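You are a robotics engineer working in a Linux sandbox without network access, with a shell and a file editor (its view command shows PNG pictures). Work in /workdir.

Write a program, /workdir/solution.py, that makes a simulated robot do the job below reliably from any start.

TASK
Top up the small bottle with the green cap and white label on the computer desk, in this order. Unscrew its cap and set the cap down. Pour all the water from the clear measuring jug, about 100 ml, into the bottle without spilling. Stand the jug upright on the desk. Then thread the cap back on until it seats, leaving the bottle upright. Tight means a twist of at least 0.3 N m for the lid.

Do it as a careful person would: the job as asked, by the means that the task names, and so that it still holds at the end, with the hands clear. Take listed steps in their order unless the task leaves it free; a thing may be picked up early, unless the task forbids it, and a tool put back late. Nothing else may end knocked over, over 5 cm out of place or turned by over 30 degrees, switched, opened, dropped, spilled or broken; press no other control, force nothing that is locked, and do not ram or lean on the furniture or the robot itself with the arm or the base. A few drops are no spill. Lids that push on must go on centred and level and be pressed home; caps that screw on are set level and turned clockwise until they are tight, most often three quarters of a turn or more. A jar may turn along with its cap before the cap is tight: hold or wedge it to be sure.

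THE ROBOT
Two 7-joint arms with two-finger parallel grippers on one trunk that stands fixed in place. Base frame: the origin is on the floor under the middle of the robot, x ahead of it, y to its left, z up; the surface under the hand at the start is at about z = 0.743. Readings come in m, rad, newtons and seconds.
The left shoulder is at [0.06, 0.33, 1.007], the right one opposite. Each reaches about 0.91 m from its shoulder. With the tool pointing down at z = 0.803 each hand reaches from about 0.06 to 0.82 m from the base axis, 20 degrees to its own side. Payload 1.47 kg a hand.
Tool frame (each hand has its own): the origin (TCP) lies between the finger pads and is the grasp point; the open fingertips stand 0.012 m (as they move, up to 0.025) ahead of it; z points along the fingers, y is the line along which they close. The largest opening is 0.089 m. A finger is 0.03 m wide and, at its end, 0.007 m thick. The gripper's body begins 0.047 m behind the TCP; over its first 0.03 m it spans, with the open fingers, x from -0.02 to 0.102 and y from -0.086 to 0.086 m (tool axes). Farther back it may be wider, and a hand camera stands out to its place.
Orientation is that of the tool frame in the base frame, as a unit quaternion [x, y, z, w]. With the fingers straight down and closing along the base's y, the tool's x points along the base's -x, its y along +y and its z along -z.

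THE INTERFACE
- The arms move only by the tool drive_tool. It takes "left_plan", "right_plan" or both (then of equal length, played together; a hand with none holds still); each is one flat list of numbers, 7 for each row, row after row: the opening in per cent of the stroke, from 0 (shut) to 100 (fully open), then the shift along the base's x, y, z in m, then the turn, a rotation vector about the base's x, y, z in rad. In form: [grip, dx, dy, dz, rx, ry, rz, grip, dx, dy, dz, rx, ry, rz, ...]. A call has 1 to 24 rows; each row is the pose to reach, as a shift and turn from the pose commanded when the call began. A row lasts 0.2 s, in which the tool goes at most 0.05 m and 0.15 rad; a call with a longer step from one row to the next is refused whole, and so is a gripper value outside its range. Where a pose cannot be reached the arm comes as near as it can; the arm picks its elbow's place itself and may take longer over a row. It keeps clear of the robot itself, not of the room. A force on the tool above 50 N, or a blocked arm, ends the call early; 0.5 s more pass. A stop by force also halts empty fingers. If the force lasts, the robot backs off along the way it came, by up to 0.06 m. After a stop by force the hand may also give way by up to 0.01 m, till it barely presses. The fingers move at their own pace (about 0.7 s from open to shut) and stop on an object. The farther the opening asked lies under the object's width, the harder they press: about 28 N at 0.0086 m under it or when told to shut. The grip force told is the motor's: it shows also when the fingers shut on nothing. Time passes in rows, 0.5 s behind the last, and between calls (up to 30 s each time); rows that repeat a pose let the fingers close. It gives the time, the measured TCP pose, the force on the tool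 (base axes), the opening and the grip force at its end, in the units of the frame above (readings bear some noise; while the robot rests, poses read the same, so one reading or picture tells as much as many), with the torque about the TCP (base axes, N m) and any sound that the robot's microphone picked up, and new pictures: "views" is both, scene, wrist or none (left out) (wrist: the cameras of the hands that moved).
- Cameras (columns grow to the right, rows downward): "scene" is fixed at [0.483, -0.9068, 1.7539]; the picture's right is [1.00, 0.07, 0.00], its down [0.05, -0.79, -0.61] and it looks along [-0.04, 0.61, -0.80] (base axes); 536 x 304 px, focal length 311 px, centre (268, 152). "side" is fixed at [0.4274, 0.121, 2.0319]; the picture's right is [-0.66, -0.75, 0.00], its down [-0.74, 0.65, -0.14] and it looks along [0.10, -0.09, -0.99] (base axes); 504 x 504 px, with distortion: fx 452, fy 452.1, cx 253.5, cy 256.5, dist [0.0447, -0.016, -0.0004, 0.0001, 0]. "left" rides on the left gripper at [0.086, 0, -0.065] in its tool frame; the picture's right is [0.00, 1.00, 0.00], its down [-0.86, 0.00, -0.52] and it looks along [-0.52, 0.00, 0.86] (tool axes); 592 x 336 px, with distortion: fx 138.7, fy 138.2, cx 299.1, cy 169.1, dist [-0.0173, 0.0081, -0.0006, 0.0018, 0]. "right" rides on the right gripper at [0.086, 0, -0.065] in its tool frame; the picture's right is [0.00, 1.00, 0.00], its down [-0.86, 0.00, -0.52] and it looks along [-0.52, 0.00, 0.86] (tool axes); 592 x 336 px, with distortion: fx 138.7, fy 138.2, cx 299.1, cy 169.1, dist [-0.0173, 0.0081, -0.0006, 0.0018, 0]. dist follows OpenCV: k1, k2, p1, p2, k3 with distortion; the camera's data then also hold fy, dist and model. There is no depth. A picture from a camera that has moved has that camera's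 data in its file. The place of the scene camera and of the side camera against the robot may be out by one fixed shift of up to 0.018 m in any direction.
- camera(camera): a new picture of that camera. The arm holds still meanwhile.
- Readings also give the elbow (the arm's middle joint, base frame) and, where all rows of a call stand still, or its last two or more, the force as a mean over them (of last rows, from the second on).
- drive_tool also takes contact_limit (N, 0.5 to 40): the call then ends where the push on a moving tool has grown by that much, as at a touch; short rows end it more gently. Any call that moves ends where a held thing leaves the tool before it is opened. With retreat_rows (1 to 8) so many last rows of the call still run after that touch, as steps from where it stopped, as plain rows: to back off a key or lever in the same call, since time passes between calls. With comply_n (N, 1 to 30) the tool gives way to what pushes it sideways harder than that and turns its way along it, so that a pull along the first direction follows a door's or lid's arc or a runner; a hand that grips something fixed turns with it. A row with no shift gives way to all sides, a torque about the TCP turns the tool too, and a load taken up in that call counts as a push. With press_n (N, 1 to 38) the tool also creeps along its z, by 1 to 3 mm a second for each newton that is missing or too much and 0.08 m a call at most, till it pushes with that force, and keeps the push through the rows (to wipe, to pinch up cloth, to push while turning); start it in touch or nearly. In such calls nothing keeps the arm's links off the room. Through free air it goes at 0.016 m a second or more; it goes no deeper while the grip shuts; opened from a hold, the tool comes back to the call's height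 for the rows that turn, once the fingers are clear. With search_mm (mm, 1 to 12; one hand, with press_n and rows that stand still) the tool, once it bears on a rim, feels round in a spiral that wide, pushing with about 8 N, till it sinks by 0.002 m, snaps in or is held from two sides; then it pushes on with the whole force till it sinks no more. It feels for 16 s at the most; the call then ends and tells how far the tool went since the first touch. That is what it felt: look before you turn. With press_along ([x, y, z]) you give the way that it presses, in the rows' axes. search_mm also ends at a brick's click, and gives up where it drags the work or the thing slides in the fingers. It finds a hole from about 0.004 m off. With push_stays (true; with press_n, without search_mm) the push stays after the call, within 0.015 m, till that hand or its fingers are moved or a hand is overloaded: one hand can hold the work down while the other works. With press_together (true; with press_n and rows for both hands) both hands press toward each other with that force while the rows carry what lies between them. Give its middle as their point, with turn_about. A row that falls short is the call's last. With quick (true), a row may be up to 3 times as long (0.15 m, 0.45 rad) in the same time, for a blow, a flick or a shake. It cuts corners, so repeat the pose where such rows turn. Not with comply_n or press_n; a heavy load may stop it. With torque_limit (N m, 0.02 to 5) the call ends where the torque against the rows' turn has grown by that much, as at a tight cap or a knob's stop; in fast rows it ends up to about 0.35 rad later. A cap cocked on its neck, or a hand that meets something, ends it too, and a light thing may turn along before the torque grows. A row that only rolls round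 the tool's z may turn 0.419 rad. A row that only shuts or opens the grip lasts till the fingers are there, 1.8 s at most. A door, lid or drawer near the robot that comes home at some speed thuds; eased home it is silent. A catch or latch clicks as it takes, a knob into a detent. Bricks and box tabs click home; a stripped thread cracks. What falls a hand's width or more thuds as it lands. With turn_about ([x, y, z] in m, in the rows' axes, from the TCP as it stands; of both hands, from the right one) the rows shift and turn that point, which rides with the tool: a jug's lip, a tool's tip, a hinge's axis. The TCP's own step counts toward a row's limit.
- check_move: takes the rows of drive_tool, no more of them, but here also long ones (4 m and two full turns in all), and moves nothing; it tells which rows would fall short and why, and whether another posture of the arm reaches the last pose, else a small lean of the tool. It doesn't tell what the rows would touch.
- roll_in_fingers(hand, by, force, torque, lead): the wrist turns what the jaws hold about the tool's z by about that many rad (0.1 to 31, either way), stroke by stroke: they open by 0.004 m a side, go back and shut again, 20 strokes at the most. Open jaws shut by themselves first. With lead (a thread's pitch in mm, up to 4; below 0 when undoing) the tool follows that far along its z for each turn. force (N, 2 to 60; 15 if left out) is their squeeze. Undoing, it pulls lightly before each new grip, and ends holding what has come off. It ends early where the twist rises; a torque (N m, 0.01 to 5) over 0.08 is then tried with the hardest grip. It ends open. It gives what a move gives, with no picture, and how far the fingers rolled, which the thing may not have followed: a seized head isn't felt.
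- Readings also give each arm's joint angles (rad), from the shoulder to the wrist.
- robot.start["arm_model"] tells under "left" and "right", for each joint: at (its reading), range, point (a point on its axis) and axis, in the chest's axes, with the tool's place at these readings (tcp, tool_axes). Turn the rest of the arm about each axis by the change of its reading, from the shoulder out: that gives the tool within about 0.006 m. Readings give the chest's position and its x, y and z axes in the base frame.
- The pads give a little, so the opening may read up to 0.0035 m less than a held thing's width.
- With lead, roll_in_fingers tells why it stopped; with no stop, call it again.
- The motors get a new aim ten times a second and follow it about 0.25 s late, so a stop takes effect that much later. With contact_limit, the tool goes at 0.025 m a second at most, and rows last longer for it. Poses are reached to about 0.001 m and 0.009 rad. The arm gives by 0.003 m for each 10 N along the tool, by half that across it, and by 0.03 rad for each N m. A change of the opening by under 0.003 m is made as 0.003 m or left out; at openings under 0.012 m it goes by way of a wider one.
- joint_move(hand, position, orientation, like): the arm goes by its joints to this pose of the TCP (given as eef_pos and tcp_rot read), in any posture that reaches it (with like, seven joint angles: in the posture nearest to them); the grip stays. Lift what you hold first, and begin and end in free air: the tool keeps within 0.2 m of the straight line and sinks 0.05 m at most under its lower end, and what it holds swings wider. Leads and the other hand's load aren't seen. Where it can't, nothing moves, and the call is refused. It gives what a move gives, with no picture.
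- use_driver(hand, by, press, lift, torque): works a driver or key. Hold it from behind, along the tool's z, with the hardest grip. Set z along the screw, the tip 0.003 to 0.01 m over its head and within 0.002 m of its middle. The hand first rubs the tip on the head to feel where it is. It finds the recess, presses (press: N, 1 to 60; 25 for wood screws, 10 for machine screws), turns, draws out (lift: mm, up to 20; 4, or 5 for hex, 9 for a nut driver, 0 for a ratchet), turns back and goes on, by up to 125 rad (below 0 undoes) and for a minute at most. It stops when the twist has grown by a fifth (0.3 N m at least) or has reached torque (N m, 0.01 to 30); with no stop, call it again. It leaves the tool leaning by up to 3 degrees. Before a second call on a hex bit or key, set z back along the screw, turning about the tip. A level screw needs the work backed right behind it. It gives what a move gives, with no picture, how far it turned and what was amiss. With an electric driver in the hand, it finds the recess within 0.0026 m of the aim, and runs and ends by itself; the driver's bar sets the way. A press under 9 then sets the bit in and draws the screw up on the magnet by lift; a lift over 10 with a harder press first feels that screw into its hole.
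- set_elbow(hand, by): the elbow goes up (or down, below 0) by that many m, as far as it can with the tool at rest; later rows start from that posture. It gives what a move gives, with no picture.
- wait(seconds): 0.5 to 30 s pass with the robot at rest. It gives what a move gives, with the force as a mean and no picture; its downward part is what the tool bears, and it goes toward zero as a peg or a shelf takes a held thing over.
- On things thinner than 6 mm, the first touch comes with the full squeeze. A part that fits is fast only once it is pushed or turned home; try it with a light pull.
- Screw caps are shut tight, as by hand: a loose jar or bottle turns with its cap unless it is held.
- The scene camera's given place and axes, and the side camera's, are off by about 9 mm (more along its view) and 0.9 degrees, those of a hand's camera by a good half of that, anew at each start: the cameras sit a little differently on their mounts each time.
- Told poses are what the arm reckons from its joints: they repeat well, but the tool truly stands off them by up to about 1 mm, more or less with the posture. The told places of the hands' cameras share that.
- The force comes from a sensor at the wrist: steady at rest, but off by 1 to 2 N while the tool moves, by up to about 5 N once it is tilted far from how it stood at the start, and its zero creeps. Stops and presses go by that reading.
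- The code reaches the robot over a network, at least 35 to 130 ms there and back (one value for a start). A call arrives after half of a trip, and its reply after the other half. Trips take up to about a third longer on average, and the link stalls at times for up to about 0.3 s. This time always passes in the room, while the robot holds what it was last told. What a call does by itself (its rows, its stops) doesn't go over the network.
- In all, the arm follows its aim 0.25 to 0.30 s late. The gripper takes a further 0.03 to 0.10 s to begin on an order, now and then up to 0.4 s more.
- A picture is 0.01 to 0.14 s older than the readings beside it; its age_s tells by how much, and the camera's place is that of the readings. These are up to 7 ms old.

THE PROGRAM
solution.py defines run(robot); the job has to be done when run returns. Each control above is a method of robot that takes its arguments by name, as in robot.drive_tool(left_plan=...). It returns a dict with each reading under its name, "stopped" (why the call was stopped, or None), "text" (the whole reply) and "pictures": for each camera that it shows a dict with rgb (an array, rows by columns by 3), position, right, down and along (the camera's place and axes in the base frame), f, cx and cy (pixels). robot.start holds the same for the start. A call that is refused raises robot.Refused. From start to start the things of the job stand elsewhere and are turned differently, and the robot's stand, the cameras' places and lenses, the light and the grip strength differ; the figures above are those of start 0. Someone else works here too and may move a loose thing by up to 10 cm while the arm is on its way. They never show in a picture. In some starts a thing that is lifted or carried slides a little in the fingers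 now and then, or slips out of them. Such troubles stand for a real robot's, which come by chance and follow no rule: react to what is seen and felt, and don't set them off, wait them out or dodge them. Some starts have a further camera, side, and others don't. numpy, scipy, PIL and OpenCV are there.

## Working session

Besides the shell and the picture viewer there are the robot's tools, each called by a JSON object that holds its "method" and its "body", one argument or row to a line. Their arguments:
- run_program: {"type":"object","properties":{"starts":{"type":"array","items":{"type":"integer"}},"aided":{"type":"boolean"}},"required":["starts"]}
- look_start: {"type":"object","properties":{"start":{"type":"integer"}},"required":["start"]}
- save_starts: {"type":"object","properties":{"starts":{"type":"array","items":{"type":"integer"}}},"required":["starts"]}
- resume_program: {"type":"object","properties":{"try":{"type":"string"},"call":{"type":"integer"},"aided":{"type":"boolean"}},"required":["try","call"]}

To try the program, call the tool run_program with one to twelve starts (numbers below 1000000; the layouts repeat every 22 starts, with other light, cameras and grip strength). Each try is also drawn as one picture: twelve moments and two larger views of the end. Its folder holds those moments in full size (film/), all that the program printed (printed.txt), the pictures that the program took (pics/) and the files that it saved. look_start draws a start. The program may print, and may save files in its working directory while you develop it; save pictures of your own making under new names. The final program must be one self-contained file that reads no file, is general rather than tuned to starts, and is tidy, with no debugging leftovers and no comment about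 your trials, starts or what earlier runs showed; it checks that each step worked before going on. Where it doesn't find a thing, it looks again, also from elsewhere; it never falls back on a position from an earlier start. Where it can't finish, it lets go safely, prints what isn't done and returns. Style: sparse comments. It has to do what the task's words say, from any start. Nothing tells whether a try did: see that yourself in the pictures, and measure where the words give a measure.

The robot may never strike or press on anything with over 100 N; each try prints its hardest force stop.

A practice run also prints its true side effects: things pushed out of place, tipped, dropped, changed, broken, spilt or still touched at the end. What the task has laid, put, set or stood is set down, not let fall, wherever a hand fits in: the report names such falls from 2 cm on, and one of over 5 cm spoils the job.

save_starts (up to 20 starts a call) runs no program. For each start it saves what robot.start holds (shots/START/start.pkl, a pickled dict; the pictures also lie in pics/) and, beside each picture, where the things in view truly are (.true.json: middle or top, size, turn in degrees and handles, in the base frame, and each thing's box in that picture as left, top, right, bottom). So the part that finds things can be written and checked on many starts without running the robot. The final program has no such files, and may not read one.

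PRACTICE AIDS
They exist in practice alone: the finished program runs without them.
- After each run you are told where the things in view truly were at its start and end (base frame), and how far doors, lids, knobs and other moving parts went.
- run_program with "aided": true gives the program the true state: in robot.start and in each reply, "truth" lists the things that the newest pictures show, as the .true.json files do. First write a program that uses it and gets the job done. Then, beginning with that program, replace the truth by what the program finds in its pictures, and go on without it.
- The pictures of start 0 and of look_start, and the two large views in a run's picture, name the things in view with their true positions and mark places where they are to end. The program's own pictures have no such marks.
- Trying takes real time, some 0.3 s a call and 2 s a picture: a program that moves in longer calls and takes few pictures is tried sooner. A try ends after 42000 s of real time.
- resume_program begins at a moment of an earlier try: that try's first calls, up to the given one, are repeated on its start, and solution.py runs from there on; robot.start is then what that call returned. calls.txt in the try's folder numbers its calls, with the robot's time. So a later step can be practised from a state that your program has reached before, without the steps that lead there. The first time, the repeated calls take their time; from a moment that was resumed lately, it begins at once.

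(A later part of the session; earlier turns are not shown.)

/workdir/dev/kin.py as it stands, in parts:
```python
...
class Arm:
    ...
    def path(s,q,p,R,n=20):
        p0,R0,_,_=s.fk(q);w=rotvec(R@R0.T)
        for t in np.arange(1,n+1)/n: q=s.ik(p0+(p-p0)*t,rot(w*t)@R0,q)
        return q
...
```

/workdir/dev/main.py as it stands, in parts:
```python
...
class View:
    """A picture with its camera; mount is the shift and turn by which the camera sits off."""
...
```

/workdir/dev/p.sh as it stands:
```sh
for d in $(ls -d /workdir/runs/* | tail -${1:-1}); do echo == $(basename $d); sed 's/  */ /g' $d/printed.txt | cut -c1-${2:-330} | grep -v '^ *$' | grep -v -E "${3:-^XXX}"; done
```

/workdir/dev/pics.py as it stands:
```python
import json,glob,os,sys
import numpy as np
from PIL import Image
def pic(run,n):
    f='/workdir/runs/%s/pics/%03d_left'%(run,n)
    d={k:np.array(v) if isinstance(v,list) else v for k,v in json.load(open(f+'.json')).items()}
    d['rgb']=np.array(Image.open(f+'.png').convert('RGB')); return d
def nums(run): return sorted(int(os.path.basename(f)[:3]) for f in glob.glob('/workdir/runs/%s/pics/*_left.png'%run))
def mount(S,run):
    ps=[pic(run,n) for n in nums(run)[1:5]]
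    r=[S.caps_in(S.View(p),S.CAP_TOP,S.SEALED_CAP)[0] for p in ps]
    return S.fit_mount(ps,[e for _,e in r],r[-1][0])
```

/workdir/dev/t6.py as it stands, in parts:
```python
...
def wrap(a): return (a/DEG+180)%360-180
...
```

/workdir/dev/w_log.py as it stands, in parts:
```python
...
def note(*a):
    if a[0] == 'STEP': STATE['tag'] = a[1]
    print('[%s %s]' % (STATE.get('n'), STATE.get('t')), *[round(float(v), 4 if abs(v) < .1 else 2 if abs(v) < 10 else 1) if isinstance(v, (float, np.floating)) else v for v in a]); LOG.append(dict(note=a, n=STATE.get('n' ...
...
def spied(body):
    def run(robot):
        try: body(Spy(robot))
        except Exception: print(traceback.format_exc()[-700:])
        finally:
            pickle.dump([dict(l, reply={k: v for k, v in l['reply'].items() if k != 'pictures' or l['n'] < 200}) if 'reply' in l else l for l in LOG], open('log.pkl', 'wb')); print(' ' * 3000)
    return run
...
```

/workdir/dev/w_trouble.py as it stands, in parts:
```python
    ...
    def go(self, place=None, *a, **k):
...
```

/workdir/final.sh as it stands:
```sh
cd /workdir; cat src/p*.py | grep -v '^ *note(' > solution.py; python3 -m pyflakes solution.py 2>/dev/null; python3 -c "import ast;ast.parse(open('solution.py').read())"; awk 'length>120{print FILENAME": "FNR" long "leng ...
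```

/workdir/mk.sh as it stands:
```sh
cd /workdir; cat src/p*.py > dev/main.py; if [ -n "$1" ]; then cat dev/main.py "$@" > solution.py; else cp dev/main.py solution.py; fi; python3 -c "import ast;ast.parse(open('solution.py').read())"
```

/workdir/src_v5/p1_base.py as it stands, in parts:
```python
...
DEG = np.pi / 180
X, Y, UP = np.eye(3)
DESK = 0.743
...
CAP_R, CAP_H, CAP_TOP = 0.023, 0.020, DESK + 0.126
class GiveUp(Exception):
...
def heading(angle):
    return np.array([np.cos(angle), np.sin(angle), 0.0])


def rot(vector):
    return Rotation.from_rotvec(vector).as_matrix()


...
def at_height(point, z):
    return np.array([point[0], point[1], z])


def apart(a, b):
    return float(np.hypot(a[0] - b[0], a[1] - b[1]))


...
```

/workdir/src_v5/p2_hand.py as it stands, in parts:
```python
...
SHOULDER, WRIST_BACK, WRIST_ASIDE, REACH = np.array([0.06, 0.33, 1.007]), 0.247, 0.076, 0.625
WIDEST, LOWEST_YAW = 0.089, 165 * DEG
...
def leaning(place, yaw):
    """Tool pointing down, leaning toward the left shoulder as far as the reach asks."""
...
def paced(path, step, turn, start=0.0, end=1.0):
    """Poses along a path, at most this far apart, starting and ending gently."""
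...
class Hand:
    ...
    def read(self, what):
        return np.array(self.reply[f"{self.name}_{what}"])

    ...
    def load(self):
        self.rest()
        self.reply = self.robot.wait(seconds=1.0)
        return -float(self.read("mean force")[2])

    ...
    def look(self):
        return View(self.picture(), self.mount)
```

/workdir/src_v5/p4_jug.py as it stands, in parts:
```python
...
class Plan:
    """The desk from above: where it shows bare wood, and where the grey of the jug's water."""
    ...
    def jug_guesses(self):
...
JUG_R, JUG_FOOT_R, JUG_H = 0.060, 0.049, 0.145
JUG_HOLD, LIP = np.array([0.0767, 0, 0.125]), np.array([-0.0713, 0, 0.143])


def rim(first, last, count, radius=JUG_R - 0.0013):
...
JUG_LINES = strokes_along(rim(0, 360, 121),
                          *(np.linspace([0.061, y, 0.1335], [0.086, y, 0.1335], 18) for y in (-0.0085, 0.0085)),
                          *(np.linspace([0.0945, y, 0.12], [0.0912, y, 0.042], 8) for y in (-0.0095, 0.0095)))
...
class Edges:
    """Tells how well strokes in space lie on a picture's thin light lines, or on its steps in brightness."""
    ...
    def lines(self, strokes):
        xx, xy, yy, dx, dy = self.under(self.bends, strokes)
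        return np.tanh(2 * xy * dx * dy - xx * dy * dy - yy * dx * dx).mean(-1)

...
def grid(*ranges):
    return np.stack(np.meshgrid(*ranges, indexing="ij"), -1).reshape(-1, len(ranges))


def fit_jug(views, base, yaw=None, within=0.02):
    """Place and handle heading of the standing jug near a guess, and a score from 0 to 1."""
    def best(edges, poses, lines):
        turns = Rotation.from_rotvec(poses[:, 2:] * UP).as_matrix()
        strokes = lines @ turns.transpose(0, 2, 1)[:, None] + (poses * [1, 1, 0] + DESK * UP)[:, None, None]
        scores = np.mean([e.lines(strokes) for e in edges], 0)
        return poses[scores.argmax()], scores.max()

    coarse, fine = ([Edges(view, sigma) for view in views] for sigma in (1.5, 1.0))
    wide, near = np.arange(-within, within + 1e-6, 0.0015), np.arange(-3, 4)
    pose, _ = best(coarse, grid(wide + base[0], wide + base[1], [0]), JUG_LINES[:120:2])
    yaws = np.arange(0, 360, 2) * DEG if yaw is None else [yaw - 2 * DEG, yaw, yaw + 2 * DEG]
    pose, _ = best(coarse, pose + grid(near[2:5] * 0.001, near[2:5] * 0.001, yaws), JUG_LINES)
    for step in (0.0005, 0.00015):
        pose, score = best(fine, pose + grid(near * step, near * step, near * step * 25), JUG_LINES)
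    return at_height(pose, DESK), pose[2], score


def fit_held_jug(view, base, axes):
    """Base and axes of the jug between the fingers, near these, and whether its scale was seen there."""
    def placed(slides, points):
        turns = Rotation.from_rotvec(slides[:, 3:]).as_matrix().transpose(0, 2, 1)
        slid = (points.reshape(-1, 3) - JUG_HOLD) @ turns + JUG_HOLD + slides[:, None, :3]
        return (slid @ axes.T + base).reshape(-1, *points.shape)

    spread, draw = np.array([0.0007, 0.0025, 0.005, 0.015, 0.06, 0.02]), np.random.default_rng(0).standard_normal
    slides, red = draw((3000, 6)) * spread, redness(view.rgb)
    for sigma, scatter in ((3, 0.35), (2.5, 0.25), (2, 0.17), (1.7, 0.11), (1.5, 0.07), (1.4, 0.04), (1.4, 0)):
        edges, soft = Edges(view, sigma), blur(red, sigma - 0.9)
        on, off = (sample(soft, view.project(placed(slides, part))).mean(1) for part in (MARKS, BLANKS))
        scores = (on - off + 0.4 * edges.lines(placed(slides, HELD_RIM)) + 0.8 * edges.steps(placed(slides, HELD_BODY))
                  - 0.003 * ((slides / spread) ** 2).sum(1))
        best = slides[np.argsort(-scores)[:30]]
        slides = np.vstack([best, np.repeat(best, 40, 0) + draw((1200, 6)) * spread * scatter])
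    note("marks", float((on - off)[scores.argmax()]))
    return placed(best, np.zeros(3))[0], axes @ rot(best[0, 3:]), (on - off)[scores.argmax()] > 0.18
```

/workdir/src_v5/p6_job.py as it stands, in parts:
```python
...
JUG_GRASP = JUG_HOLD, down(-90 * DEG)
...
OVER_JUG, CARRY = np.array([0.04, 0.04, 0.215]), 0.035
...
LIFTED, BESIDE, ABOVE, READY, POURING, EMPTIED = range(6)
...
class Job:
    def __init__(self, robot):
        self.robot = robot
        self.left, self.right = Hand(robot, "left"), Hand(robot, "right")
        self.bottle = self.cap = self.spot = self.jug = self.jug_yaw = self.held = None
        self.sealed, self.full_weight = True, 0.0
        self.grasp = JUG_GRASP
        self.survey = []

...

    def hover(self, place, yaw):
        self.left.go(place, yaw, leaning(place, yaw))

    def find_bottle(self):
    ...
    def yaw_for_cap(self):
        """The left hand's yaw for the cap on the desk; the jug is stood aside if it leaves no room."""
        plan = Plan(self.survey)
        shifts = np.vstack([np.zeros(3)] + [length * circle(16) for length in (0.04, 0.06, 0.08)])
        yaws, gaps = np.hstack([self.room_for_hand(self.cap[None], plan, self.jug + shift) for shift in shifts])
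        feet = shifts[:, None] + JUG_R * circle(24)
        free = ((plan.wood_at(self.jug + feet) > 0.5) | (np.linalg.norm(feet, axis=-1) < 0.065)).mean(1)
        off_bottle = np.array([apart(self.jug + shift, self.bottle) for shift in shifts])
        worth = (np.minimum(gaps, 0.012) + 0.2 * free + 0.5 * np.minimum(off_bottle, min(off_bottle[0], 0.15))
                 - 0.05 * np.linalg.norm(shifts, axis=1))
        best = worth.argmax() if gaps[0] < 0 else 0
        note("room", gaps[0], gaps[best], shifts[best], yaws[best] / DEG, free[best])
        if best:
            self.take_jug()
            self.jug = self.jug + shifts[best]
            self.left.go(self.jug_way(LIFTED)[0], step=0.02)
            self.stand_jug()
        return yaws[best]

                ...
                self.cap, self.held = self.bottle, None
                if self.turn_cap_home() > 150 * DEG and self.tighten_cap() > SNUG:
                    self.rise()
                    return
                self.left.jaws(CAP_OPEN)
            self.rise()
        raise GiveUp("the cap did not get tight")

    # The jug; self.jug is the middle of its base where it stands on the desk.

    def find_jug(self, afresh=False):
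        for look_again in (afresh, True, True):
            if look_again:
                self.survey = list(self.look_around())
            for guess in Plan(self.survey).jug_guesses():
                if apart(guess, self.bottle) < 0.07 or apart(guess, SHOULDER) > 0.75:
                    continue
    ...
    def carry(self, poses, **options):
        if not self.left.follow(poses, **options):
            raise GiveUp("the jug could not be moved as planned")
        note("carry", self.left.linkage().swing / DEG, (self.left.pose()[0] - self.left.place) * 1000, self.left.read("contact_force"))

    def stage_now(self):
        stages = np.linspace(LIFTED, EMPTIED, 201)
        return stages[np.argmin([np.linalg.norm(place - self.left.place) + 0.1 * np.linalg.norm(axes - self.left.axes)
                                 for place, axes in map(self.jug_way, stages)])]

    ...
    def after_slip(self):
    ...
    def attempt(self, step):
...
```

```bash
cd /workdir && python3 - <<'EOF'
def sub(path, a, b):
    s=open(path).read()
    assert s.count(a)==1, (path,a,s.count(a))
    open(path,'w').write(s.replace(a,b))
p='src/p4_jug.py'
s=open(p).read()
i=s.index('def fit_jug('); j=s.index('def fit_held_jug(')
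s=s[:i]+'''def rank_jugs(edges, poses, lines):
    """The poses (middle of the rim, lean about x and y, handle's heading), best first, and the best score."""
    turns = Rotation.from_rotvec(poses[:, 3:] * [1, 1, 0]) * Rotation.from_rotvec(poses[:, 3:] * UP)
    strokes = (lines - JUG_H * UP) @ turns.inv().as_matrix()[:, None] + poses[:, None, None, :3]
    scores = np.mean([e.lines(strokes) for e in edges], 0)
    return poses[np.argsort(-scores)], scores.max()


def fit_jug(views, base, yaw=None, within=0.02, lean=UPRIGHT):
    """Place and handle heading of the standing jug near a guess, and a score from 0 to 1."""
    coarse, fine = ([Edges(view, sigma) for view in views] for sigma in (1.5, 1.0))
    wide, near, axis = np.arange(-within, within + 1e-6, 0.0015), np.arange(-3, 4), JUG_H * rot(lean) @ UP
    poses, _ = rank_jugs(coarse, np.r_[base + axis, lean] + grid(wide, wide, 0, 0, 0, 0), JUG_LINES[:120:2])
    yaws = np.arange(0, 360, 2) * DEG if yaw is None else [yaw - 2 * DEG, yaw, yaw + 2 * DEG]
    poses, _ = rank_jugs(coarse, poses[0] + grid(near[2:5] * 0.001, near[2:5] * 0.001, 0, 0, 0, yaws), JUG_LINES)
    for steps in (near * 0.0005, near * 0.00015):
        poses, score = rank_jugs(fine, poses[0] + grid(steps, steps, 0, 0, 0, 25 * steps), JUG_LINES)
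    return poses[0, :3] - axis, poses[0, 5], score


def fit_leaning_jug(views, guess):
    """Base, handle heading and lean of a jug near a guess that may have come to rest on something."""
    edges, wide, starts = [Edges(view, 2) for view in views], np.linspace(-0.05, 0.05, 41), []
    for lean in grid(np.arange(-25, 26, 5), np.arange(-25, 26, 5), 0) * DEG:
        tilt = np.linalg.norm(lean)
        for raised in np.arange(JUG_FOOT_R * np.sin(tilt), 0.022, 0.007):
            top = at_height(guess, DESK + raised) + JUG_H * rot(lean) @ UP
            starts.append(rank_jugs(edges, np.r_[top, lean] + grid(wide, wide, 0, 0, 0, 0), JUG_LINES[:120:3])[0][0])
    poses = rank_jugs(edges, np.array(starts), JUG_LINES[:120])[0][0] + grid(0, 0, 0, 0, 0, np.arange(360) * DEG)
    spread, draw = np.array([0.0015, 0.0015, 0.003, 0.03, 0.03, 0.03]), np.random.default_rng(0).standard_normal
    for sigma, scatter in ((2, 1), (1.5, 0.6), (1.5, 0.4), (1, 0.25), (1, 0.12), (1, 0)):
        best = rank_jugs([Edges(view, sigma) for view in views], poses, JUG_LINES)[0][:30]
        poses = np.vstack([best, np.repeat(best, 40, 0) + draw((1200, 6)) * spread * scatter])
    top, lean, yaw = best[0, :3], best[0, 3:] * [1, 1, 0], best[0, 5]
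    base = top - JUG_H * rot(lean) @ UP
    if base[2] < DESK + 0.005 and np.linalg.norm(lean) < 4 * DEG:
        return at_height(top, DESK), yaw, UPRIGHT
    return base, yaw, lean


'''+s[j:]
s=s.replace('''JUG_HOLD, LIP = np.array([0.0767, 0, 0.125]), np.array([-0.0713, 0, 0.143])
''','''JUG_HOLD, LIP = np.array([0.0767, 0, 0.125]), np.array([-0.0713, 0, 0.143])
UPRIGHT = np.zeros(3)
''')
open(p,'w').write(s)
EOF
grep -n 'def find_jug' -A75 src/p6_job.py; grep -n 'def pour' -A90 src/p6_job.py
```

```text
348:    def find_jug(self, afresh=False):
349-        for look_again in (afresh, True, True):
350-            if look_again:
351-                self.survey = list(self.look_around())
352-            for guess in Plan(self.survey).jug_guesses():
353-                if apart(guess, self.bottle) < 0.07 or apart(guess, SHOULDER) > 0.75:
354-                    continue
355-                views = []
356-                for yaw in (450 * DEG, 360 * DEG):
357-                    self.hover(guess - 0.035 * heading(yaw) + 0.23 * UP, yaw)
358-                    views.append(self.left.look())
359-                base, yaw, score = fit_jug(views, guess)
360-                note("jug", base, yaw / DEG, score)
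361-                if score > 0.5:
362-                    self.jug, self.jug_yaw = base, wrap(yaw, LOWEST_YAW + 90 * DEG)
363-                    self.survey += views
364-                    return
365-        raise GiveUp("the jug was not found")
366-
367-    def survey_desk(self):
368-        self.find_jug()
369-        self.spot = self.free_spot()
370-
371-    def grasp_pose(self):
372-        turn = rot(self.jug_yaw * UP)
373-        return self.jug + turn @ self.grasp[0], turn @ self.grasp[1]
374-
375-    def close_in_on_jug(self, wary):
376-        """Bring the open fingers down over the handle, looking on the way; False if the jug is not there."""
377-        left, views = self.left, []
378-        for offset in (OVER_JUG, JUG_HOLD + 0.06 * UP):
379-            self.hover(self.jug + rot(self.jug_yaw * UP) @ offset, self.jug_yaw - 90 * DEG)
380-            views.append(left.look())
381-            base, yaw, score = fit_jug(views, self.jug, self.jug_yaw, 0.003)
382-            latest = Edges(views[-1], 1.5).lines(base + JUG_LINES @ rot(yaw * UP).T)
383-            note("jug near", base, yaw / DEG, score, latest)
384-            if score < 0.38 or latest < 0.25:
385-                return False
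386-            self.jug, self.jug_yaw = base, yaw
387-        place, axes = self.grasp_pose()
388-        left.go(place + 0.048 * UP, axes=axes)
389-        if not left.move(place, contact_limit=3):
390-            return False
391-        miss, _ = self.see_grasp()
392-        return miss < 0.008 or not wary
393-
394-    def take_jug(self):
395-        left = self.left
396-        self.grasp = JUG_GRASP
397-        for attempt in range(5):
398-            left.grip = JUG_OPEN
399-            if self.close_in_on_jug(wary=attempt < 3):
400-                tare = left.load()
401-                left.jaws(58)
402-                if abs(left.shut() - JUG_SPAN) < 0.003:
403-                    self.held = "jug"
404-                    left.go(self.jug_way(LIFTED)[0], step=0.01)
405-                    self.full_weight = max(left.load() - tare, self.full_weight)
406-                    return
407-                left.jaws(JUG_OPEN)
408-            self.find_jug(afresh=True)
409-        raise GiveUp("the jug could not be picked up")
410-
411-    def jug_way(self, stage):
412-        """The tool's pose at or between the stages from LIFTED, round the bottle, to EMPTIED."""
413-        t, mouth = min(stage, BESIDE), at_height(self.bottle, NECK_TOP)
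414-        bearing = wrap(np.arctan2(*(self.jug - self.bottle)[1::-1]), -90 * DEG)
415-        far = apart(self.jug, self.bottle)
416-        radius = np.interp(t, [0, 0.15, 1], [far, max(far, 0.16), 0.15])
417-        base = at_height(self.bottle, DESK + CARRY) + radius * heading(bearing + (POUR_BEARING - bearing) * t)
418-        upright = rot(np.interp(t, [0.1, 1], [self.jug_yaw, POUR_YAW]) * UP)
419-        lip = base + upright @ LIP
420-        nearer, lower = np.clip([stage - BESIDE, stage - ABOVE], 0, 1)
421-        lip += (mouth + ABOVE_MOUTH - lip) * [nearer, nearer, nearer ** 2] + (AT_MOUTH - ABOVE_MOUTH) * lower
422-        jug = upright @ rot(-t * np.interp(stage, range(len(TILTS)), TILTS) * Y)
423-        return lip + jug @ (self.grasp[0] - LIP), jug @ self.grasp[1]
456:    def pour(self):
457-        left = self.left
458-        self.take_jug()
459-        for stage, step, turn in ((BESIDE, 0.025, 0.12), (ABOVE, 0.02, 0.07), (READY, 0.006, 0.03)):
460-            self.carry(paced(self.jug_way, step, turn, stage - 1, stage), unbroken=stage == READY)
461-            if stage == ABOVE:
462-                left.swing_elbow(POUR_SWING)
463-            self.make_up_for_slides(stage)
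464-        # A brisk, unbroken tilt keeps the stream together.
465-        stages = np.r_[np.linspace(READY, POURING, 25)[1:], np.linspace(POURING, EMPTIED, 11)[1:], [EMPTIED] * 12]
466-        if not left.follow([self.jug_way(stage) for stage in stages], unbroken=True):
467-            left.swing_elbow(POUR_SWING)
468-            self.carry(paced(self.jug_way, 0.01, 0.04, self.stage_now(), EMPTIED), unbroken=True)
469-            left.rest(12)
470-        note("poured", left.linkage().swing / DEG)
471-
472-    def carry_jug_back(self):
473-        left, stage = self.left, self.stage_now()
474-        for goal in (POURING, (POURING + READY) / 2, ABOVE, BESIDE, LIFTED):
475-            if goal < stage:
476-                self.carry(paced(self.jug_way, 0.025, 0.12, stage, goal), unbroken=goal > READY)
477-                if goal == POURING and left.linkage().swing < SWINGS[0] - 4 * DEG:
478-                    left.swing_elbow(SWINGS[0])
479-                stage = goal
480-
481-    def stand_jug(self):
482-        """Set the jug down where it was taken; whether it had got lighter."""
483-        left = self.left
484-        if self.held != "jug":
485-            self.take_jug()
486-        self.carry_jug_back()
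487-        for slack in (0.006, 0.012, CARRY):
488-            self.make_up_for_slides(LIFTED)
489-            borne = left.load()
490-            if self.touch_down(self.grasp_pose()[0], slack):
491-                left.jaws(62)
492-                left.jaws(JUG_OPEN)
493-                self.held = None
494-                weight = borne - left.load()
495-                note("weights", self.full_weight, weight)
496-                self.check_jug_stands()
497-                return weight < self.full_weight - 0.3
498-            left.go(self.jug_way(LIFTED)[0], step=0.01)
499-        raise GiveUp("the desk was not felt under the jug")
500-
501-    def check_jug_stands(self):
502-        self.rise()
503-        self.hover(self.jug + rot(self.jug_yaw * UP) @ OVER_JUG, self.jug_yaw - 90 * DEG)
504-        base, yaw, score = fit_jug([self.left.look()], self.jug, self.jug_yaw, 0.012)
505-        note("stood", (base - self.jug) * 1000, score)
506-        self.jug, self.jug_yaw = base, yaw
507-        if score < 0.38:
508-            self.find_jug(afresh=True)
509-
510-    def put_jug_back(self):
511-        if not self.stand_jug():
512-            self.pour()
513-            if not self.stand_jug():
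514-                raise GiveUp("the jug is no lighter than before")
515-
516-    # Mishaps and the end.
517-
518-    def after_slip(self):
519-        lost, self.held = self.held, None
520-        self.left.loosen()
521-        self.rise()
522-        if lost == "jug":
523-            self.find_jug(afresh=True)
524-        else:
525-            self.find_cap()
526-
527-    def attempt(self, step):
528-        for _ in range(3):
529-            try:
530-                return step()
531-            except Slipped:
532-                note("SLIP", self.held)
533-                self.after_slip()
534-        raise GiveUp("things keep slipping out of the hand")
535-
536-    def free_left_hand(self):
537-        if self.held == "jug":
538-            self.stand_jug()
539-        if self.held == "cap":
540-            self.rise()
541-            self.set_cap_down()
542-        self.left.loosen()
543-        self.rise()
544-        self.hover(at_height(self.left.place, max(self.left.place[2], TRAVEL_Z + 0.05)), self.left.yaw)
545-
546-    def free_right_hand(self):
```

```bash
cd /workdir && python3 - <<'EOF'
p='src/p6_job.py'
def sub(a, b):
    s=open(p).read()
    assert s.count(a)==1, (a,s.count(a))
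    open(p,'w').write(s.replace(a,b))
sub('''        self.bottle = self.cap = self.spot = self.jug = self.jug_yaw = self.held = None
        self.sealed, self.full_weight = True, 0.0
        self.grasp = JUG_GRASP
''','''        self.bottle = self.cap = self.spot = self.jug = self.jug_yaw = self.jug_home = self.held = None
        self.sealed, self.full_weight = True, 0.0
        self.grasp, self.lean = JUG_GRASP, UPRIGHT
''')
sub('''    def hover(self, place, yaw):
        self.left.go(place, yaw, leaning(place, yaw))
''','''    def hover(self, place, yaw, lean=UPRIGHT):
        self.left.go(place, yaw, rot(lean) @ leaning(place, yaw))
''')
sub('''            for guess in Plan(self.survey).jug_guesses():
                if apart(guess, self.bottle) < 0.07 or apart(guess, SHOULDER) > 0.75:
                    continue
                views = []
                for yaw in (450 * DEG, 360 * DEG):
                    self.hover(guess - 0.035 * heading(yaw) + 0.23 * UP, yaw)
                    views.append(self.left.look())
                base, yaw, score = fit_jug(views, guess)
                note("jug", base, yaw / DEG, score)
                if score > 0.5:
                    self.jug, self.jug_yaw = base, wrap(yaw, LOWEST_YAW + 90 * DEG)
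                    self.survey += views
                    return
        raise GiveUp("the jug was not found")
''','''            for guess in [*Plan(self.survey).jug_guesses(), self.jug]:
                if guess is not None and self.see_jug_near(guess):
                    return
        raise GiveUp("the jug was not found")

    def see_jug_near(self, guess):
        if apart(guess, self.bottle) < 0.07 or apart(guess, SHOULDER) > 0.75:
            return False
        views, lean = [], UPRIGHT
        for yaw in (450 * DEG, 360 * DEG):
            self.hover(guess - 0.035 * heading(yaw) + 0.23 * UP, yaw)
            views.append(self.left.look())
        base, yaw, score = fit_jug(views, at_height(guess, DESK))
        note("jug", base, yaw / DEG, score)
        if score < 0.5:
            base, yaw, lean = fit_leaning_jug(views, guess)
            base, yaw, score = fit_jug(views, base, yaw, 0.003, lean)
            note("leaning jug", base, yaw / DEG, lean / DEG, score)
            if score < 0.55:
                return False
        self.jug, self.jug_yaw, self.lean = base, wrap(yaw, LOWEST_YAW + 90 * DEG), lean
        if self.jug_home is None or not lean.any():
            self.jug_home = at_height(base, DESK), self.jug_yaw
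        self.survey += views
        return True
''')
sub('''    def grasp_pose(self):
        turn = rot(self.jug_yaw * UP)
        return self.jug + turn @ self.grasp[0], turn @ self.grasp[1]
''','''    def jug_axes(self):
        return rot(self.lean) @ rot(self.jug_yaw * UP)

    def grasp_pose(self):
        return self.jug + self.jug_axes() @ self.grasp[0], self.jug_axes() @ self.grasp[1]

    def look_at_jug(self, offset):
        self.hover(self.jug + self.jug_axes() @ offset, self.jug_yaw - 90 * DEG, self.lean)
        return self.left.look()
''')
sub('''            self.hover(self.jug + rot(self.jug_yaw * UP) @ offset, self.jug_yaw - 90 * DEG)
            views.append(left.look())
            base, yaw, score = fit_jug(views, self.jug, self.jug_yaw, 0.003)
            latest = Edges(views[-1], 1.5).lines(base + JUG_LINES @ rot(yaw * UP).T)
''','''            views.append(self.look_at_jug(offset))
            base, yaw, score = fit_jug(views, self.jug, self.jug_yaw, 0.003, self.lean)
            latest = Edges(views[-1], 1.5).lines(base + JUG_LINES @ (rot(self.lean) @ rot(yaw * UP)).T)
''')
sub('''        left.go(place + 0.048 * UP, axes=axes)
''','''        left.go(place - 0.048 * axes[:, 2], axes=axes)
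''')
sub('''                    left.go(self.jug_way(LIFTED)[0], step=0.01)
                    self.full_weight''','''                    self.lift_jug()
                    self.full_weight''')
sub('''    def jug_way(self, stage):
''','''    def lift_jug(self):
        if self.lean.any():
            self.left.go(self.left.place + 0.015 * UP, step=0.005)
        place, axes = self.jug_way(LIFTED)
        self.left.go(place, axes=axes, step=0.01, turn=0.05)

    def jug_way(self, stage):
''')
sub('''            self.left.go(self.jug_way(LIFTED)[0], step=0.02)
''','''            self.lift_jug()
''')
sub('''            left.go(self.jug_way(LIFTED)[0], step=0.01)
        raise''','''            self.lift_jug()
        raise''')
sub('''        left, stage = self.left, self.stage_now()
        for goal in (POURING, (POURING + READY) / 2, ABOVE, BESIDE, LIFTED):
''','''        left, stage = self.left, self.stage_now()
        if self.lean.any():
            if stage < BESIDE:
                self.carry(paced(self.jug_way, 0.025, 0.12, stage, BESIDE))
                stage = BESIDE
            self.jug, self.jug_yaw, self.lean = *self.jug_home, UPRIGHT
        for goal in (POURING, (POURING + READY) / 2, ABOVE, BESIDE, LIFTED):
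''')
sub('''"""Set the jug down where it was taken; whether it had got lighter."""''','''"""Set the jug down where it last stood upright; whether it had got lighter."""''')
sub('''        self.hover(self.jug + rot(self.jug_yaw * UP) @ OVER_JUG, self.jug_yaw - 90 * DEG)
        base, yaw, score = fit_jug([self.left.look()], self.jug, self.jug_yaw, 0.012)
        note("stood", (base - self.jug) * 1000, score)
        self.jug, self.jug_yaw = base, yaw
        if score < 0.38:
            self.find_jug(afresh=True)
''','''        base, yaw, score = fit_jug([self.look_at_jug(OVER_JUG)], self.jug, self.jug_yaw, 0.012)
        note("stood", (base - self.jug) * 1000, score)
        if score < 0.38:
            self.find_jug(afresh=True)
        else:
            self.jug, self.jug_yaw = base, yaw
        if self.lean.any():
            raise GiveUp("the jug does not stand upright")
''')
sub('''        if lost == "jug":
            self.find_jug(afresh=True)
''','''        if lost == "jug":
            self.jug = at_height(self.left.place - self.left.axes @ self.grasp[1].T @ self.grasp[0], DESK)
            self.find_jug(afresh=True)
''')
sub("self.jug is the middle of its base where it stands on the desk.","self.jug is the middle of its base where it stands.")
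EOF
sh final.sh; cat dev/w_trouble.py; cat dev/w_near.py; cat dev/data.py | head -60; cat dev/t6.py | head -60
```

```text
1147 solution.py

_run = run
def body(robot):
    rng = np.random.default_rng(int(robot.start['pictures']['left']['rgb'].sum()))
    def shift(): return heading(rng.uniform(0, 7)) * rng.uniform(.03, .09)
    done = set()
    def once(k):
        if k in done: return False
        done.add(k); return True
    # bottle believed elsewhere for the first looks
    old_close, old_re = Job.close_in_on_bottle, Job.recheck_bottle
    blind = [0]
    def close(self):
        if once('b'):
            d = shift(); d[1] = abs(d[1]) * rng.choice([1, -.5]); blind[0] = int(rng.integers(0, 3)); self.bottle = self.bottle + d; note('EMU bottle', d, blind[0]); self.watch_bottle()
        return old_close(self)
    def re(self):
        if blind[0]: blind[0] -= 1; return 0
        m = old_re(self); m > .003 and note('moved', m); return m
    Job.close_in_on_bottle, Job.recheck_bottle = close, re
    old_jug = Job.close_in_on_jug
    def cj(self, wary):
        if once('j'):
            d = shift(); self.jug = self.jug + d; self.jug_yaw = np.clip(self.jug_yaw + rng.uniform(-.3, .3), 4.5, 10.7); note('EMU jug', d)
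        return old_jug(self, wary)
    Job.close_in_on_jug = cj
    old_screw = Job.screw_cap_on
    def sc(self):
        if once('c'):
            d = shift(); self.cap = self.cap + d; note('EMU cap', d)
        return old_screw(self)
    Job.screw_cap_on = sc
    old_go, old_init = Hand.go, Job.__init__
    J = []
    def init(self, r): old_init(self, r); J.append(self)
    Job.__init__ = init
    def go(self, place=None, *a, **k):
        key = (STATE['tag'], J[0].held)
        if self.name == 'left' and J[0].held and once(key) and rng.random() < (.8 if J[0].held == 'cap' else .4):
            h = rng.uniform(.01, .03) if J[0].held == 'jug' else rng.uniform(.0, .05) if 'unscrew' in key[0] else rng.uniform(.02, .12)
            if 'down' in key[0]:
                if rng.random() < .5: return old_go(self, place, *a, **k)
                old_go(self, place, *a, **k); h = -rng.uniform(0, .12)
            if 'stand' in key[0]: h = -0.01
            old_go(self, self.place + h * UP, step=.01); note('EMU drop', key, h)
            self.robot.drive_tool(left_plan=[66., 0, 0, 0, 0, 0, 0] * 3 + ([0., 0, 0, 0, 0, 0, 0] * 2))
        return old_go(self, place, *a, **k)
    Hand.go = go
    _run(robot)
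run = spied(body)

# emulates the empty jug being moved next to the cap; no pour
_run = run
def body(robot):
    rng = np.random.default_rng(int(robot.start['pictures']['left']['rgb'].sum()))
    Job.pour = lambda self: None
    def put(self):
        self.take_jug(); old = self.jug; plan = Plan(self.survey); best = None
        for _ in range(3000):
            s = heading(rng.uniform(0, 7)) * rng.uniform(.02, .1); p = old + s; feet = p + .062 * circle(24)
            if not ((plan.wood_at(feet[None])[0] > .5) | (np.linalg.norm(feet - old, axis=1) < .066)).all(): continue
            h = p + .08 * heading(self.jug_yaw)
            if apart(p, self.bottle) < .115 or apart(h, self.bottle) < .08 or apart(h, self.cap) < .045 or p[1] < self.bottle[1] + .02: continue
            if apart(p, self.cap) > .088 and (best is None or apart(p, self.cap) < apart(best, self.cap)): best = p
            if best is not None and apart(best, self.cap) < .1: break
        note('EMU jug', best - old, apart(best, self.cap))
        self.jug = best; self.left.go(self.jug_way(LIFTED)[0], step=.02); self.stand_jug(); self.jug = old
    Job.put_jug_back = put
    _run(robot)
run = spied(body)
from main import *
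import pickle, glob
from sheet import sheet
np.set_printoptions(precision=1, suppress=True, linewidth=200)
def load(d):
    log=pickle.load(open(d+'/log.pkl','rb'));m=[l['note'][1]/1000 for l in log if l.get('note',[0])[0]=='mount']
    if not m: return None
    T={};V=[]
    for l in log:
        if 'call' not in l: continue
        T.update({t['name']:t for t in l['reply'].get('truth') or []})
        if l['call']=='camera':
            c=l['args']['camera'];V.append(dict(tag=l['tag'],cam=c,pic=l['reply']['pictures'][c],view=View(l['reply']['pictures'][c],m[-1] if c=='left' else np.zeros(6)),T=dict(T),n=l['n']))
    r=dict(name=d.split('/')[-1],V=V,mount=m[-1],log=log)
    if 'measuring jug' in T:
        t=T['measuring jug'];r['y']=t['yaw']*DEG;r['j']=at_height(np.array(t['centre'])-heading(r['y'])*.0147,DESK)
    return r
def runs(*pats): return [r for p in pats for d in sorted(glob.glob('/workdir/runs/'+p+'*')) for r in [load(d)] if r]
def views(r,*tags): return [v['view'] for v in r['V'] if v['tag'] in tags and v['cam']=='left']
def patch(v,o,a,b,ra,rb,res=.0005):
    A,B=np.meshgrid(np.arange(*ra,res),np.arange(rb[1],rb[0],-res))
    uv=v.project(o+A[...,None]*a+B[...,None]*b).astype(np.float32)
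    return cv2.remap(v.rgb,uv[...,0],uv[...,1],cv2.INTER_CUBIC).astype(np.float32)
def show(im,gain=2.): return np.clip((im-np.median(im))*gain+110,0,255).astype(np.uint8)[...,::-1].copy()
from data import *
import time
def wrap(a): return (a/DEG+180)%360-180
ims=[]
for r in runs('016','017'):
    t=time.time();P=Plan(views(r,'cal'));G=[(g,P.best) for g in P.jug_guesses()];t1=time.time()-t
    o=f"{r['name']:12} {(G[0][0]-r['j'])[:2]*1000} {G[0][1]:.2f}/{G[1][1]:.2f} "
    V=views(r,'top','pre')
    for vs in (V[:1],V[1:2],V[2:],V[:2],V):
        t=time.time();b,y,s=fit_jug(vs,G[0][0]);e=(b-r['j'])*1000;o+=f"| {e[0]:4.1f} {e[1]:4.1f} {wrap(y-r['y']):5.1f} s{s:.2f} "
    print(o,f"false {fit_jug(V[:1],r['j']+[.04,.03,0])[2]:.2f} {t1:.1f}s {time.time()-t:.1f}s")
    P=Plan(views(r,'cal')+V[:1]);ims.append((np.dstack([P.grey,P.grey,P.wood])*255).astype(np.uint8))
sheet(ims,'../view/a.png',4,1.3)
```

```bash
cd /workdir && sh mk.sh && cat > dev/t41.py <<'EOF'
import sys,time; sys.path.insert(0,'/workdir')
from pics import *
import solution_v5 as O, main as S
from main import *
from multiprocessing import Pool
np.set_printoptions(precision=1,suppress=True)
def one(run):
    m,b,e=mount(S,run); ns=nums(run); P={n:pic(run,n) for n in ns[:25]}
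    a,c=[(a,c) for a,c in zip(ns[5:24],ns[6:25]) if all(1.02<P[k]['position'][2]<1.06 for k in (a,c))][0]
    vs=[View(P[k],m) for k in (a,c)]
    g=at_height((P[a]['position']+P[c]['position'])/2-.0255*np.array([1,1,0]),DESK)
    o=O.fit_jug([O.View(P[k],m) for k in (a,c)],g); n=fit_jug(vs,g)
    out=f"{run} old/new {(n[0]-o[0])*1000} {(n[1]-o[1])/DEG:.1f} {o[2]:.2f} {n[2]:.2f}"
    for d in ([.03,-.03,0],[.17,.05,0],[-.05,.17,0],[0,-.18,0]):
        t=time.time(); bb,y,l=fit_leaning_jug(vs,n[0]+d); bb,y,s=fit_jug(vs,bb,y,.003,l)
        out+=f" | {(bb-n[0])*1000} {wrap(y-n[1])/DEG:.0f} {l[:2]/DEG} {s:.2f}" if abs(d[0])==.03 else f" | {s:.2f}"
    return out+f" {time.time()-t:.0f}s"
with Pool(3) as p:
    for o in p.imap(one,['030_start%d'%k for k in range(88,99)]): print(o)
EOF
nproc; cd dev; OMP_NUM_THREADS=1 python3 t41.py
```

```text
2
030_start88 old/new [0. 0. 0.] 0.0 0.84 0.84 | [-0.  0.  0.] 0 [0. 0.] 0.84 | 0.25 | 0.29 | 0.37 7s
030_start89 old/new [0. 0. 0.] 0.0 0.65 0.65 | [ 0.  -0.1  0. ] -0 [0. 0.] 0.65 | 0.30 | 0.30 | 0.33 6s
030_start90 old/new [0. 0. 0.] 0.0 0.66 0.66 | [-0.   0.1  0. ] 0 [0. 0.] 0.66 | 0.32 | 0.29 | 0.39 6s
030_start91 old/new [0. 0. 0.] 0.0 0.74 0.74 | [-0. -0.  0.] -0 [0. 0.] 0.74 | 0.25 | 0.27 | 0.40 6s
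030_start92 old/new [0. 0. 0.] 0.0 0.78 0.78 | [0.1 0.1 0. ] 0 [0. 0.] 0.78 | 0.27 | 0.26 | 0.38 6s
030_start93 old/new [0. 0. 0.] 0.0 0.81 0.81 | [0. 0. 0.] -0 [0. 0.] 0.81 | 0.39 | 0.30 | 0.40 6s
030_start94 old/new [0. 0. 0.] 0.0 0.74 0.74 | [ 0.1 -0.1  0. ] 0 [0. 0.] 0.74 | 0.25 | 0.28 | 0.34 7s
030_start95 old/new [0. 0. 0.] 0.0 0.65 0.65 | [-0.1  0.   0. ] 0 [0. 0.] 0.65 | 0.28 | 0.24 | 0.39 6s
030_start96 old/new [0. 0. 0.] 0.0 0.69 0.69 | [-0.1  0.   0. ] -0 [0. 0.] 0.69 | 0.32 | 0.26 | 0.30 6s
030_start97 old/new [0. 0. 0.] 0.0 0.84 0.84 | [-0.   0.1  0. ] -0 [0. 0.] 0.84 | 0.33 | 0.29 | 0.38 4s
030_start98 old/new [0. 0. 0.] 0.0 0.75 0.75 | [ 0.1 -0.1  0. ] 0 [0. 0.] 0.75 | 0.25 | 0.26 | 0.29 4s
```

```bash
cd /workdir && python3 - <<'EOF'
import pickle,json,numpy as np
am=pickle.load(open('shots/2/start.pkl','rb'))['arm_model']
open('dev/w_r90.py','w').write('''
AM = %s
def body(robot):
    robot.start.setdefault('arm_model', AM)
    job = Job(robot)
    job.left.mount = np.array([0.0023, -0.0001, 0.0069, -0.0024, -0.0036, 0.0075])
    job.bottle = np.array([0.4081, -0.0047, 0.869]); job.cap = np.array([0.632, 0.176, DESK + CAP_H]); job.sealed = False
    job.held = 'jug'; job.jug = np.array([0.4207, 0.13, DESK]); job.jug_yaw = 540 * DEG; job.jug_home = job.jug, job.jug_yaw
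    job.full_weight = 2.6; job.left.grip = job.right.grip = 0.; job.spot = at_height(job.cap, DESK), 400 * DEG
    job.after_slip()
    for step in (job.pour, job.put_jug_back, job.screw_cap_on, job.free_left_hand, job.free_right_hand):
        note('STEP', step.__name__); job.attempt(step)
run = spied(body)
''' % json.dumps(am,default=lambda a:np.array(a).tolist()))
EOF
sh mk.sh dev/w_log.py dev/w_r90.py
```

```text
(no output)
```

{"method": "resume_program", "body": {
  "try": "030_start90",
  "call": 78,
  "aided": true
}}

```text
start 90: the program crashed; ended at 125 s after 0 calls; force stops 0; side effects: vitamins is still touched; picture: runs/032_start90/film.png
truly, at the start (base frame, m): vitamin bottle middle [0.408, -0.005, 0.804], turned -175.0 degrees; measuring jug middle [0.406, 0.13, 0.815], turned 180.0 degrees; desk top top [0.62, -0.09, 0.743], turned 0.0 degrees; lid middle [0.408, -0.005, 0.859], turned -175.0 degrees; laptop lid middle [0.435, -0.295, 0.761], turned to -0.0 degrees (shut 0.0, open 112.0); power bank middle [0.47, 0.33, 0.75], turned 70.0 degrees; laptop middle [0.438, -0.295, 0.749], turned -91.0 degrees; monitor screen middle [0.802, -0.15, 1.054], turned to 8.0 degrees (shut -4.0, open 14.0)
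truly, at the end (base frame, m): vitamin bottle middle [0.409, -0.005, 0.805], turned -175.0 degrees; measuring jug middle [0.548, 0.081, 0.832], turned 39.0 degrees; desk top top [0.62, -0.09, 0.743], turned 0.0 degrees; computer space key middle [0.585, 0.024, 0.76], slid to -0.0 (shut 0.0, open 0.003); computer n key middle [0.609, -0.003, 0.76], slid to -0.0 (shut 0.0, open 0.003); computer m key middle [0.61, -0.023, 0.76], slid to -0.0 (shut 0.0, open 0.003); computer b key middle [0.609, 0.017, 0.76], slid to -0.0 (shut 0.0, open 0.003); computer v key middle [0.608, 0.037, 0.76], slid to -0.0 (shut 0.0, open 0.003); computer c key middle [0.608, 0.057, 0.76], slid to -0.0 (shut 0.0, open 0.003); computer x key middle [0.608, 0.077, 0.76], slid to -0.0 (shut 0.0, open 0.003); computer j key middle [0.63, -0.017, 0.76], slid to -0.0 (shut 0.0, open 0.003); computer h key middle [0.63, 0.003, 0.76], slid to -0.0 (shut 0.0, open 0.003); computer k key middle [0.631, -0.037, 0.76], slid to -0.0 (shut 0.0, open 0.003); computer g key middle [0.63, 0.023, 0.76], slid to -0.0 (shut 0.0, open 0.003); computer keyboard middle [0.628, -0.05, 0.75], turned -89.0 degrees; computer z key middle [0.607, 0.097, 0.76], slid to -0.0 (shut 0.0, open 0.003)
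truly, parts that move: laptop lid turns from 0 (shut) to 112 (open) degrees: -0 at the start, -0 to -0 on the way, -0 at the end; monitor screen turns from -4 (shut) to 14 (open) degrees: 8 at the start, 8 to 8 on the way, 8 at the end; computer space key slides from 0 (shut) to 3 (open) mm: -0 at the start, -0 to -0 on the way, -0 at the end; computer n key slides from 0 (shut) to 3 (open) mm: -0 at the start, -0 to -0 on the way, -0 at the end; computer m key slides from 0 (shut) to 3 (open) mm: -0 at the start, -0 to -0 on the way, -0 at the end; computer b key slides from 0 (shut) to 3 (open) mm: -0 at the start, -0 to -0 on the way, -0 at the end; computer v key slides from 0 (shut) to 3 (open) mm: -0 at the start, -0 to -0 on the way, -0 at the end; computer c key slides from 0 (shut) to 3 (open) mm: -0 at the start, -0 to -0 on the way, -0 at the end
^^^^^^^^^^^^^^^
  File "<frozen runpy>", line 294, in run_path
  File "<frozen runpy>", line 98, in _run_module_code
  File "<frozen runpy>", line 88, in _run_code
  File "solution.py", line 1204, in <module>
    AM = {"left": {"at": [0.86743, -0.41068, -0.24312, 2.04238, -0.09634, 1.50011, -2.49146], "range": [[-3.05433, 3.05433], [-2.02458, 2.05949], [-3.05433, 3.05433], [-0.05236, 3.15905], [-3.05433, 3.05433], [-1.65806, 3.10669], [-3.05433, 3.05433]], "point": [[0.06, 0.33, 0.0], [0.06, 0.33, 0.0], [-0.0157, 0.4192, 0.2686], [0.0242, 0.3918, 0.289], [0.3049, 0.1874, 0.3415], [0.3049, 0.1874, 0.3415], [0.3653, 0.1414, 0.2445]], "axis": [[0.0, 0.0, -1.0], [0.7627, 0.6468, 0.0], [0.2582, -0.3045, -0.9168], [0.5975, 0.7961, -0.0961], [-0.7936, 0.6042, 0.0712], [0.6057, 0.7957, -0.0001], [0.0005, -0.0002, 1.0]], "slides": [false, false, false, false, false, false, false], "tcp": [0.3652, 0.1415, 0.0947], "tool_axes":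 [[-1.0, 0.0005, 0.0005], [0.0005, 1.0, 0.0002], [-0.0005, 0.0002, -1.0]]}, "right": {"at": [1.14965, -0.41085, -0.43371, 1.73137, -0.17314, 1.78512, -2.43229], "range": [[-3.05433, 3.05433], [-2.02458, 2.05949], [-3.05433, 3.05433], [-0.05236, 3.15905], [-3.05433, 3.05433], [-1.65806, 3.10669], [-3.05433, 3.05433]], "point": [[0.06, -0.33, 0.0], [0.06, -0.33, 0.0], [0.0122, -0.4368, 0.2686], [0.0502, -0.4059, 0.2876], [0.3003, -0.208, 0.4346], [0.3003, -0.208, 0.4346], [0.3578, -0.1586, 0.3375]], "axis": [[0.0, 0.0, 1.0], [-0.9126, 0.4089, 0.0], [-0.1633, -0.3644, 0.9168], [-0.6705, 0.7227, 0.1678], [0.7405, 0.638, 0.2112], [-0.6526, 0.7577, -0.0005], [-0.0008, -0.0014, -1.0]], "slides": [false, false, false, false, false, false, false], "tcp": [0.3576, -0.1588, 0.1877], "tool_axes": [[-1.0, -0.0018, 0.0008], [-0.0018, 1.0, -0.0014], [-0.0008, -0.0014, -1.0]]}}
                                                                                                                                                                                                                                                                                                                                                                                                                                                                                                                                                                                                                                                  ^^^^^
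NameError: name 'false' is not defined. Did you mean: 'False'?
```

```bash
cd /workdir && sed -i 's/false/False/g' dev/w_r90.py && sh mk.sh dev/w_log.py dev/w_r90.py && python3 -c "import solution"
```

```text
(no output)
```

{"method": "resume_program", "body": {
  "try": "030_start90",
  "call": 78,
  "aided": true
}}

```text
start 90: the program ran to its end; ended at 299 s after 103 calls; force stops 0; side effects: none; picture: runs/033_start90/film.png
truly, at the start (base frame, m): vitamin bottle middle [0.408, -0.005, 0.804], turned -175.0 degrees; measuring jug middle [0.406, 0.13, 0.815], turned 180.0 degrees; desk top top [0.62, -0.09, 0.743], turned 0.0 degrees; lid middle [0.408, -0.005, 0.859], turned -175.0 degrees; laptop lid middle [0.435, -0.295, 0.761], turned to -0.0 degrees (shut 0.0, open 112.0); power bank middle [0.47, 0.33, 0.75], turned 70.0 degrees; laptop middle [0.438, -0.295, 0.749], turned -91.0 degrees; monitor screen middle [0.802, -0.15, 1.054], turned to 8.0 degrees (shut -4.0, open 14.0)
truly, at the end (base frame, m): vitamin bottle middle [0.409, -0.006, 0.804], turned -176.0 degrees; measuring jug middle [0.404, 0.133, 0.815], turned -179.0 degrees; desk top top [0.62, -0.09, 0.743], turned 0.0 degrees; lid middle [0.409, -0.006, 0.859], turned -67.0 degrees; laptop lid middle [0.435, -0.295, 0.761], turned to -0.0 degrees (shut 0.0, open 112.0); laptop middle [0.438, -0.295, 0.749], turned -91.0 degrees; computer number pad 0 key middle [0.612, -0.162, 0.76], slid to -0.0 (shut 0.0, open 0.003); computer number pad 1 key middle [0.633, -0.162, 0.76], slid to -0.0 (shut 0.0, open 0.003); computer number pad 2 key middle [0.633, -0.183, 0.76], slid to -0.0 (shut 0.0, open 0.003); display cable plug middle [0.564,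 -0.317, 0.75], turned -91.0 degrees; computer enter key middle [0.632, -0.095, 0.76], slid to -0.0 (shut 0.0, open 0.003); computer number pad 3 key middle [0.634, -0.204, 0.76], slid to -0.0 (shut 0.0, open 0.003); computer m key middle [0.61, -0.023, 0.76], slid to -0.0 (shut 0.0, open 0.003); computer l key middle [0.631, -0.057, 0.76], slid to -0.0 (shut 0.0, open 0.003); computer number pad 4 key middle [0.654, -0.162, 0.76], slid to -0.0 (shut 0.0, open 0.003); computer keyboard middle [0.628, -0.05, 0.75], turned -89.0 degrees
truly, parts that move: laptop lid turns from 0 (shut) to 112 (open) degrees: -0 at the start, -0 to -0 on the way, -0 at the end; monitor screen turns from -4 (shut) to 14 (open) degrees: 8 at the start, 8 to 8 on the way, 8 at the end; computer space key slides from 0 (shut) to 3 (open) mm: -0 at the start, -0 to 1.1 on the way, -0 at the end; computer n key slides from 0 (shut) to 3 (open) mm: -0 at the start, -0 to -0 on the way, -0 at the end; computer m key slides from 0 (shut) to 3 (open) mm: -0 at the start, -0 to -0 on the way, -0 at the end; computer b key slides from 0 (shut) to 3 (open) mm: -0 at the start, -0 to -0 on the way, -0 at the end; computer v key slides from 0 (shut) to 3 (open) mm: -0 at the start, -0 to -0 on the way, -0 at the end; computer c key slides from 0 (shut) to 3 (open) mm: -0 at the start, -0 to -0 on the way, -0 at the end
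```

```bash
cd /workdir && sh dev/p.sh 1 200 'marks|swing|twist'
```

```text
== 033_start90
[15 145.1] jug [0.561 0.057 0.743] 219.8 0.28
[15 145.1] leaning jug [0.558 0.073 0.757] 35.9 [ 2.408 -16.521 0. ] 0.89
[15 145.1] STEP pour
[17 151.1] jug near [0.558 0.072 0.757] 396.8 0.93 0.95
[19 152.5] jug near [0.558 0.072 0.757] 396.8 0.82 0.8
[22 156.2] held jug [ 0.505 1.962 -0.227] [-2.176 0.519 -0.982] True 0.0667
[31 170.2] carry 29.6 [-0.769 -0.106 0.081] [-0.3 -0.2 -2.3]
[32 170.2] held jug [ 0.392 2.641 -1.331] [-2.02 0.645 -0.846] True 0.0497
[33 173.6] carry 61.5 [-0.505 -0.749 0.396] [-0.4 0.1 -1.9]
[35 175.5] held jug [ 0.054 1.761 -1.404] [-1.925 0.671 -0.702] True 0.0497
[36 178.1] carry 23.2 [-0.412 0.183 -0.02 ] [-0.2 0.2 -1.5]
[37 178.1] held jug [ 0.014 1.778 -1.5 ] [-2.045 0.413 -0.852] True 0.0497
[39 189.6] poured 35.0
[39 189.6] STEP put_jug_back
[40 191.4] carry 22.9 [-0.646 0.314 0.608] [-0.8 -0.2 -0.6]
[41 193.0] carry 12.8 [-0.329 -0.224 0.295] [-0.8 -0.2 -0.3]
[43 196.2] carry 24.8 [-1.005 0.251 0.696] [-0.7 -0.1 -0.9]
[45 200.7] carry 20.2 [-0.669 -0.606 -0.019] [-0.6 0.2 -1.2]
[49 209.2] carry 47.4 [-0.4 -0.3 -0.6] [-0.2 0. -1.6]
[50 209.2] held jug [ 0.225 1.215 -1.543] [-1.524 -0.155 -0.925] True 0.0497
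[54 215.7] touch [0. 0. 3.6]
[58 220.6] weights 3.09 1.28
[61 223.0] stood [-1.5 3.7 0. ] 0.85
[61 223.0] STEP screw_cap_on
[61 223.0] room 0.0779 0.0779 [0. 0. 0.] 425.0 1.0
[65 227.3] cap [0.629 0.176 0.763] 0.0029
[67 233.8] cap [0.63 0.177 0.763] 0.0017
[72 242.6] held cap [ 0.319 -0.319 2.596] 0.87
[74 246.8] seat [ 0. 0. 13.296]
[75 252.9] searched [ 1.219 0.781 -0.204]
[76 256.7] screw 90.0 [-0.07 0. 0.06] [-1.6 0.5 3.9] [1. 0.6 3.6]
[80 266.4] screw 90.0 [ 0.01 -0.09 0.06] [0.4 2.7 3.8] [ 0.8 -0.1 6.5]
[84 276.8] screw 81.7 [ 0. -0.05 -0.12] [0. 1.4 0.1] [ 0.7 -0.3 5. ]
[96 291.0] STEP free_left_hand
[99 294.1] STEP free_right_hand
```

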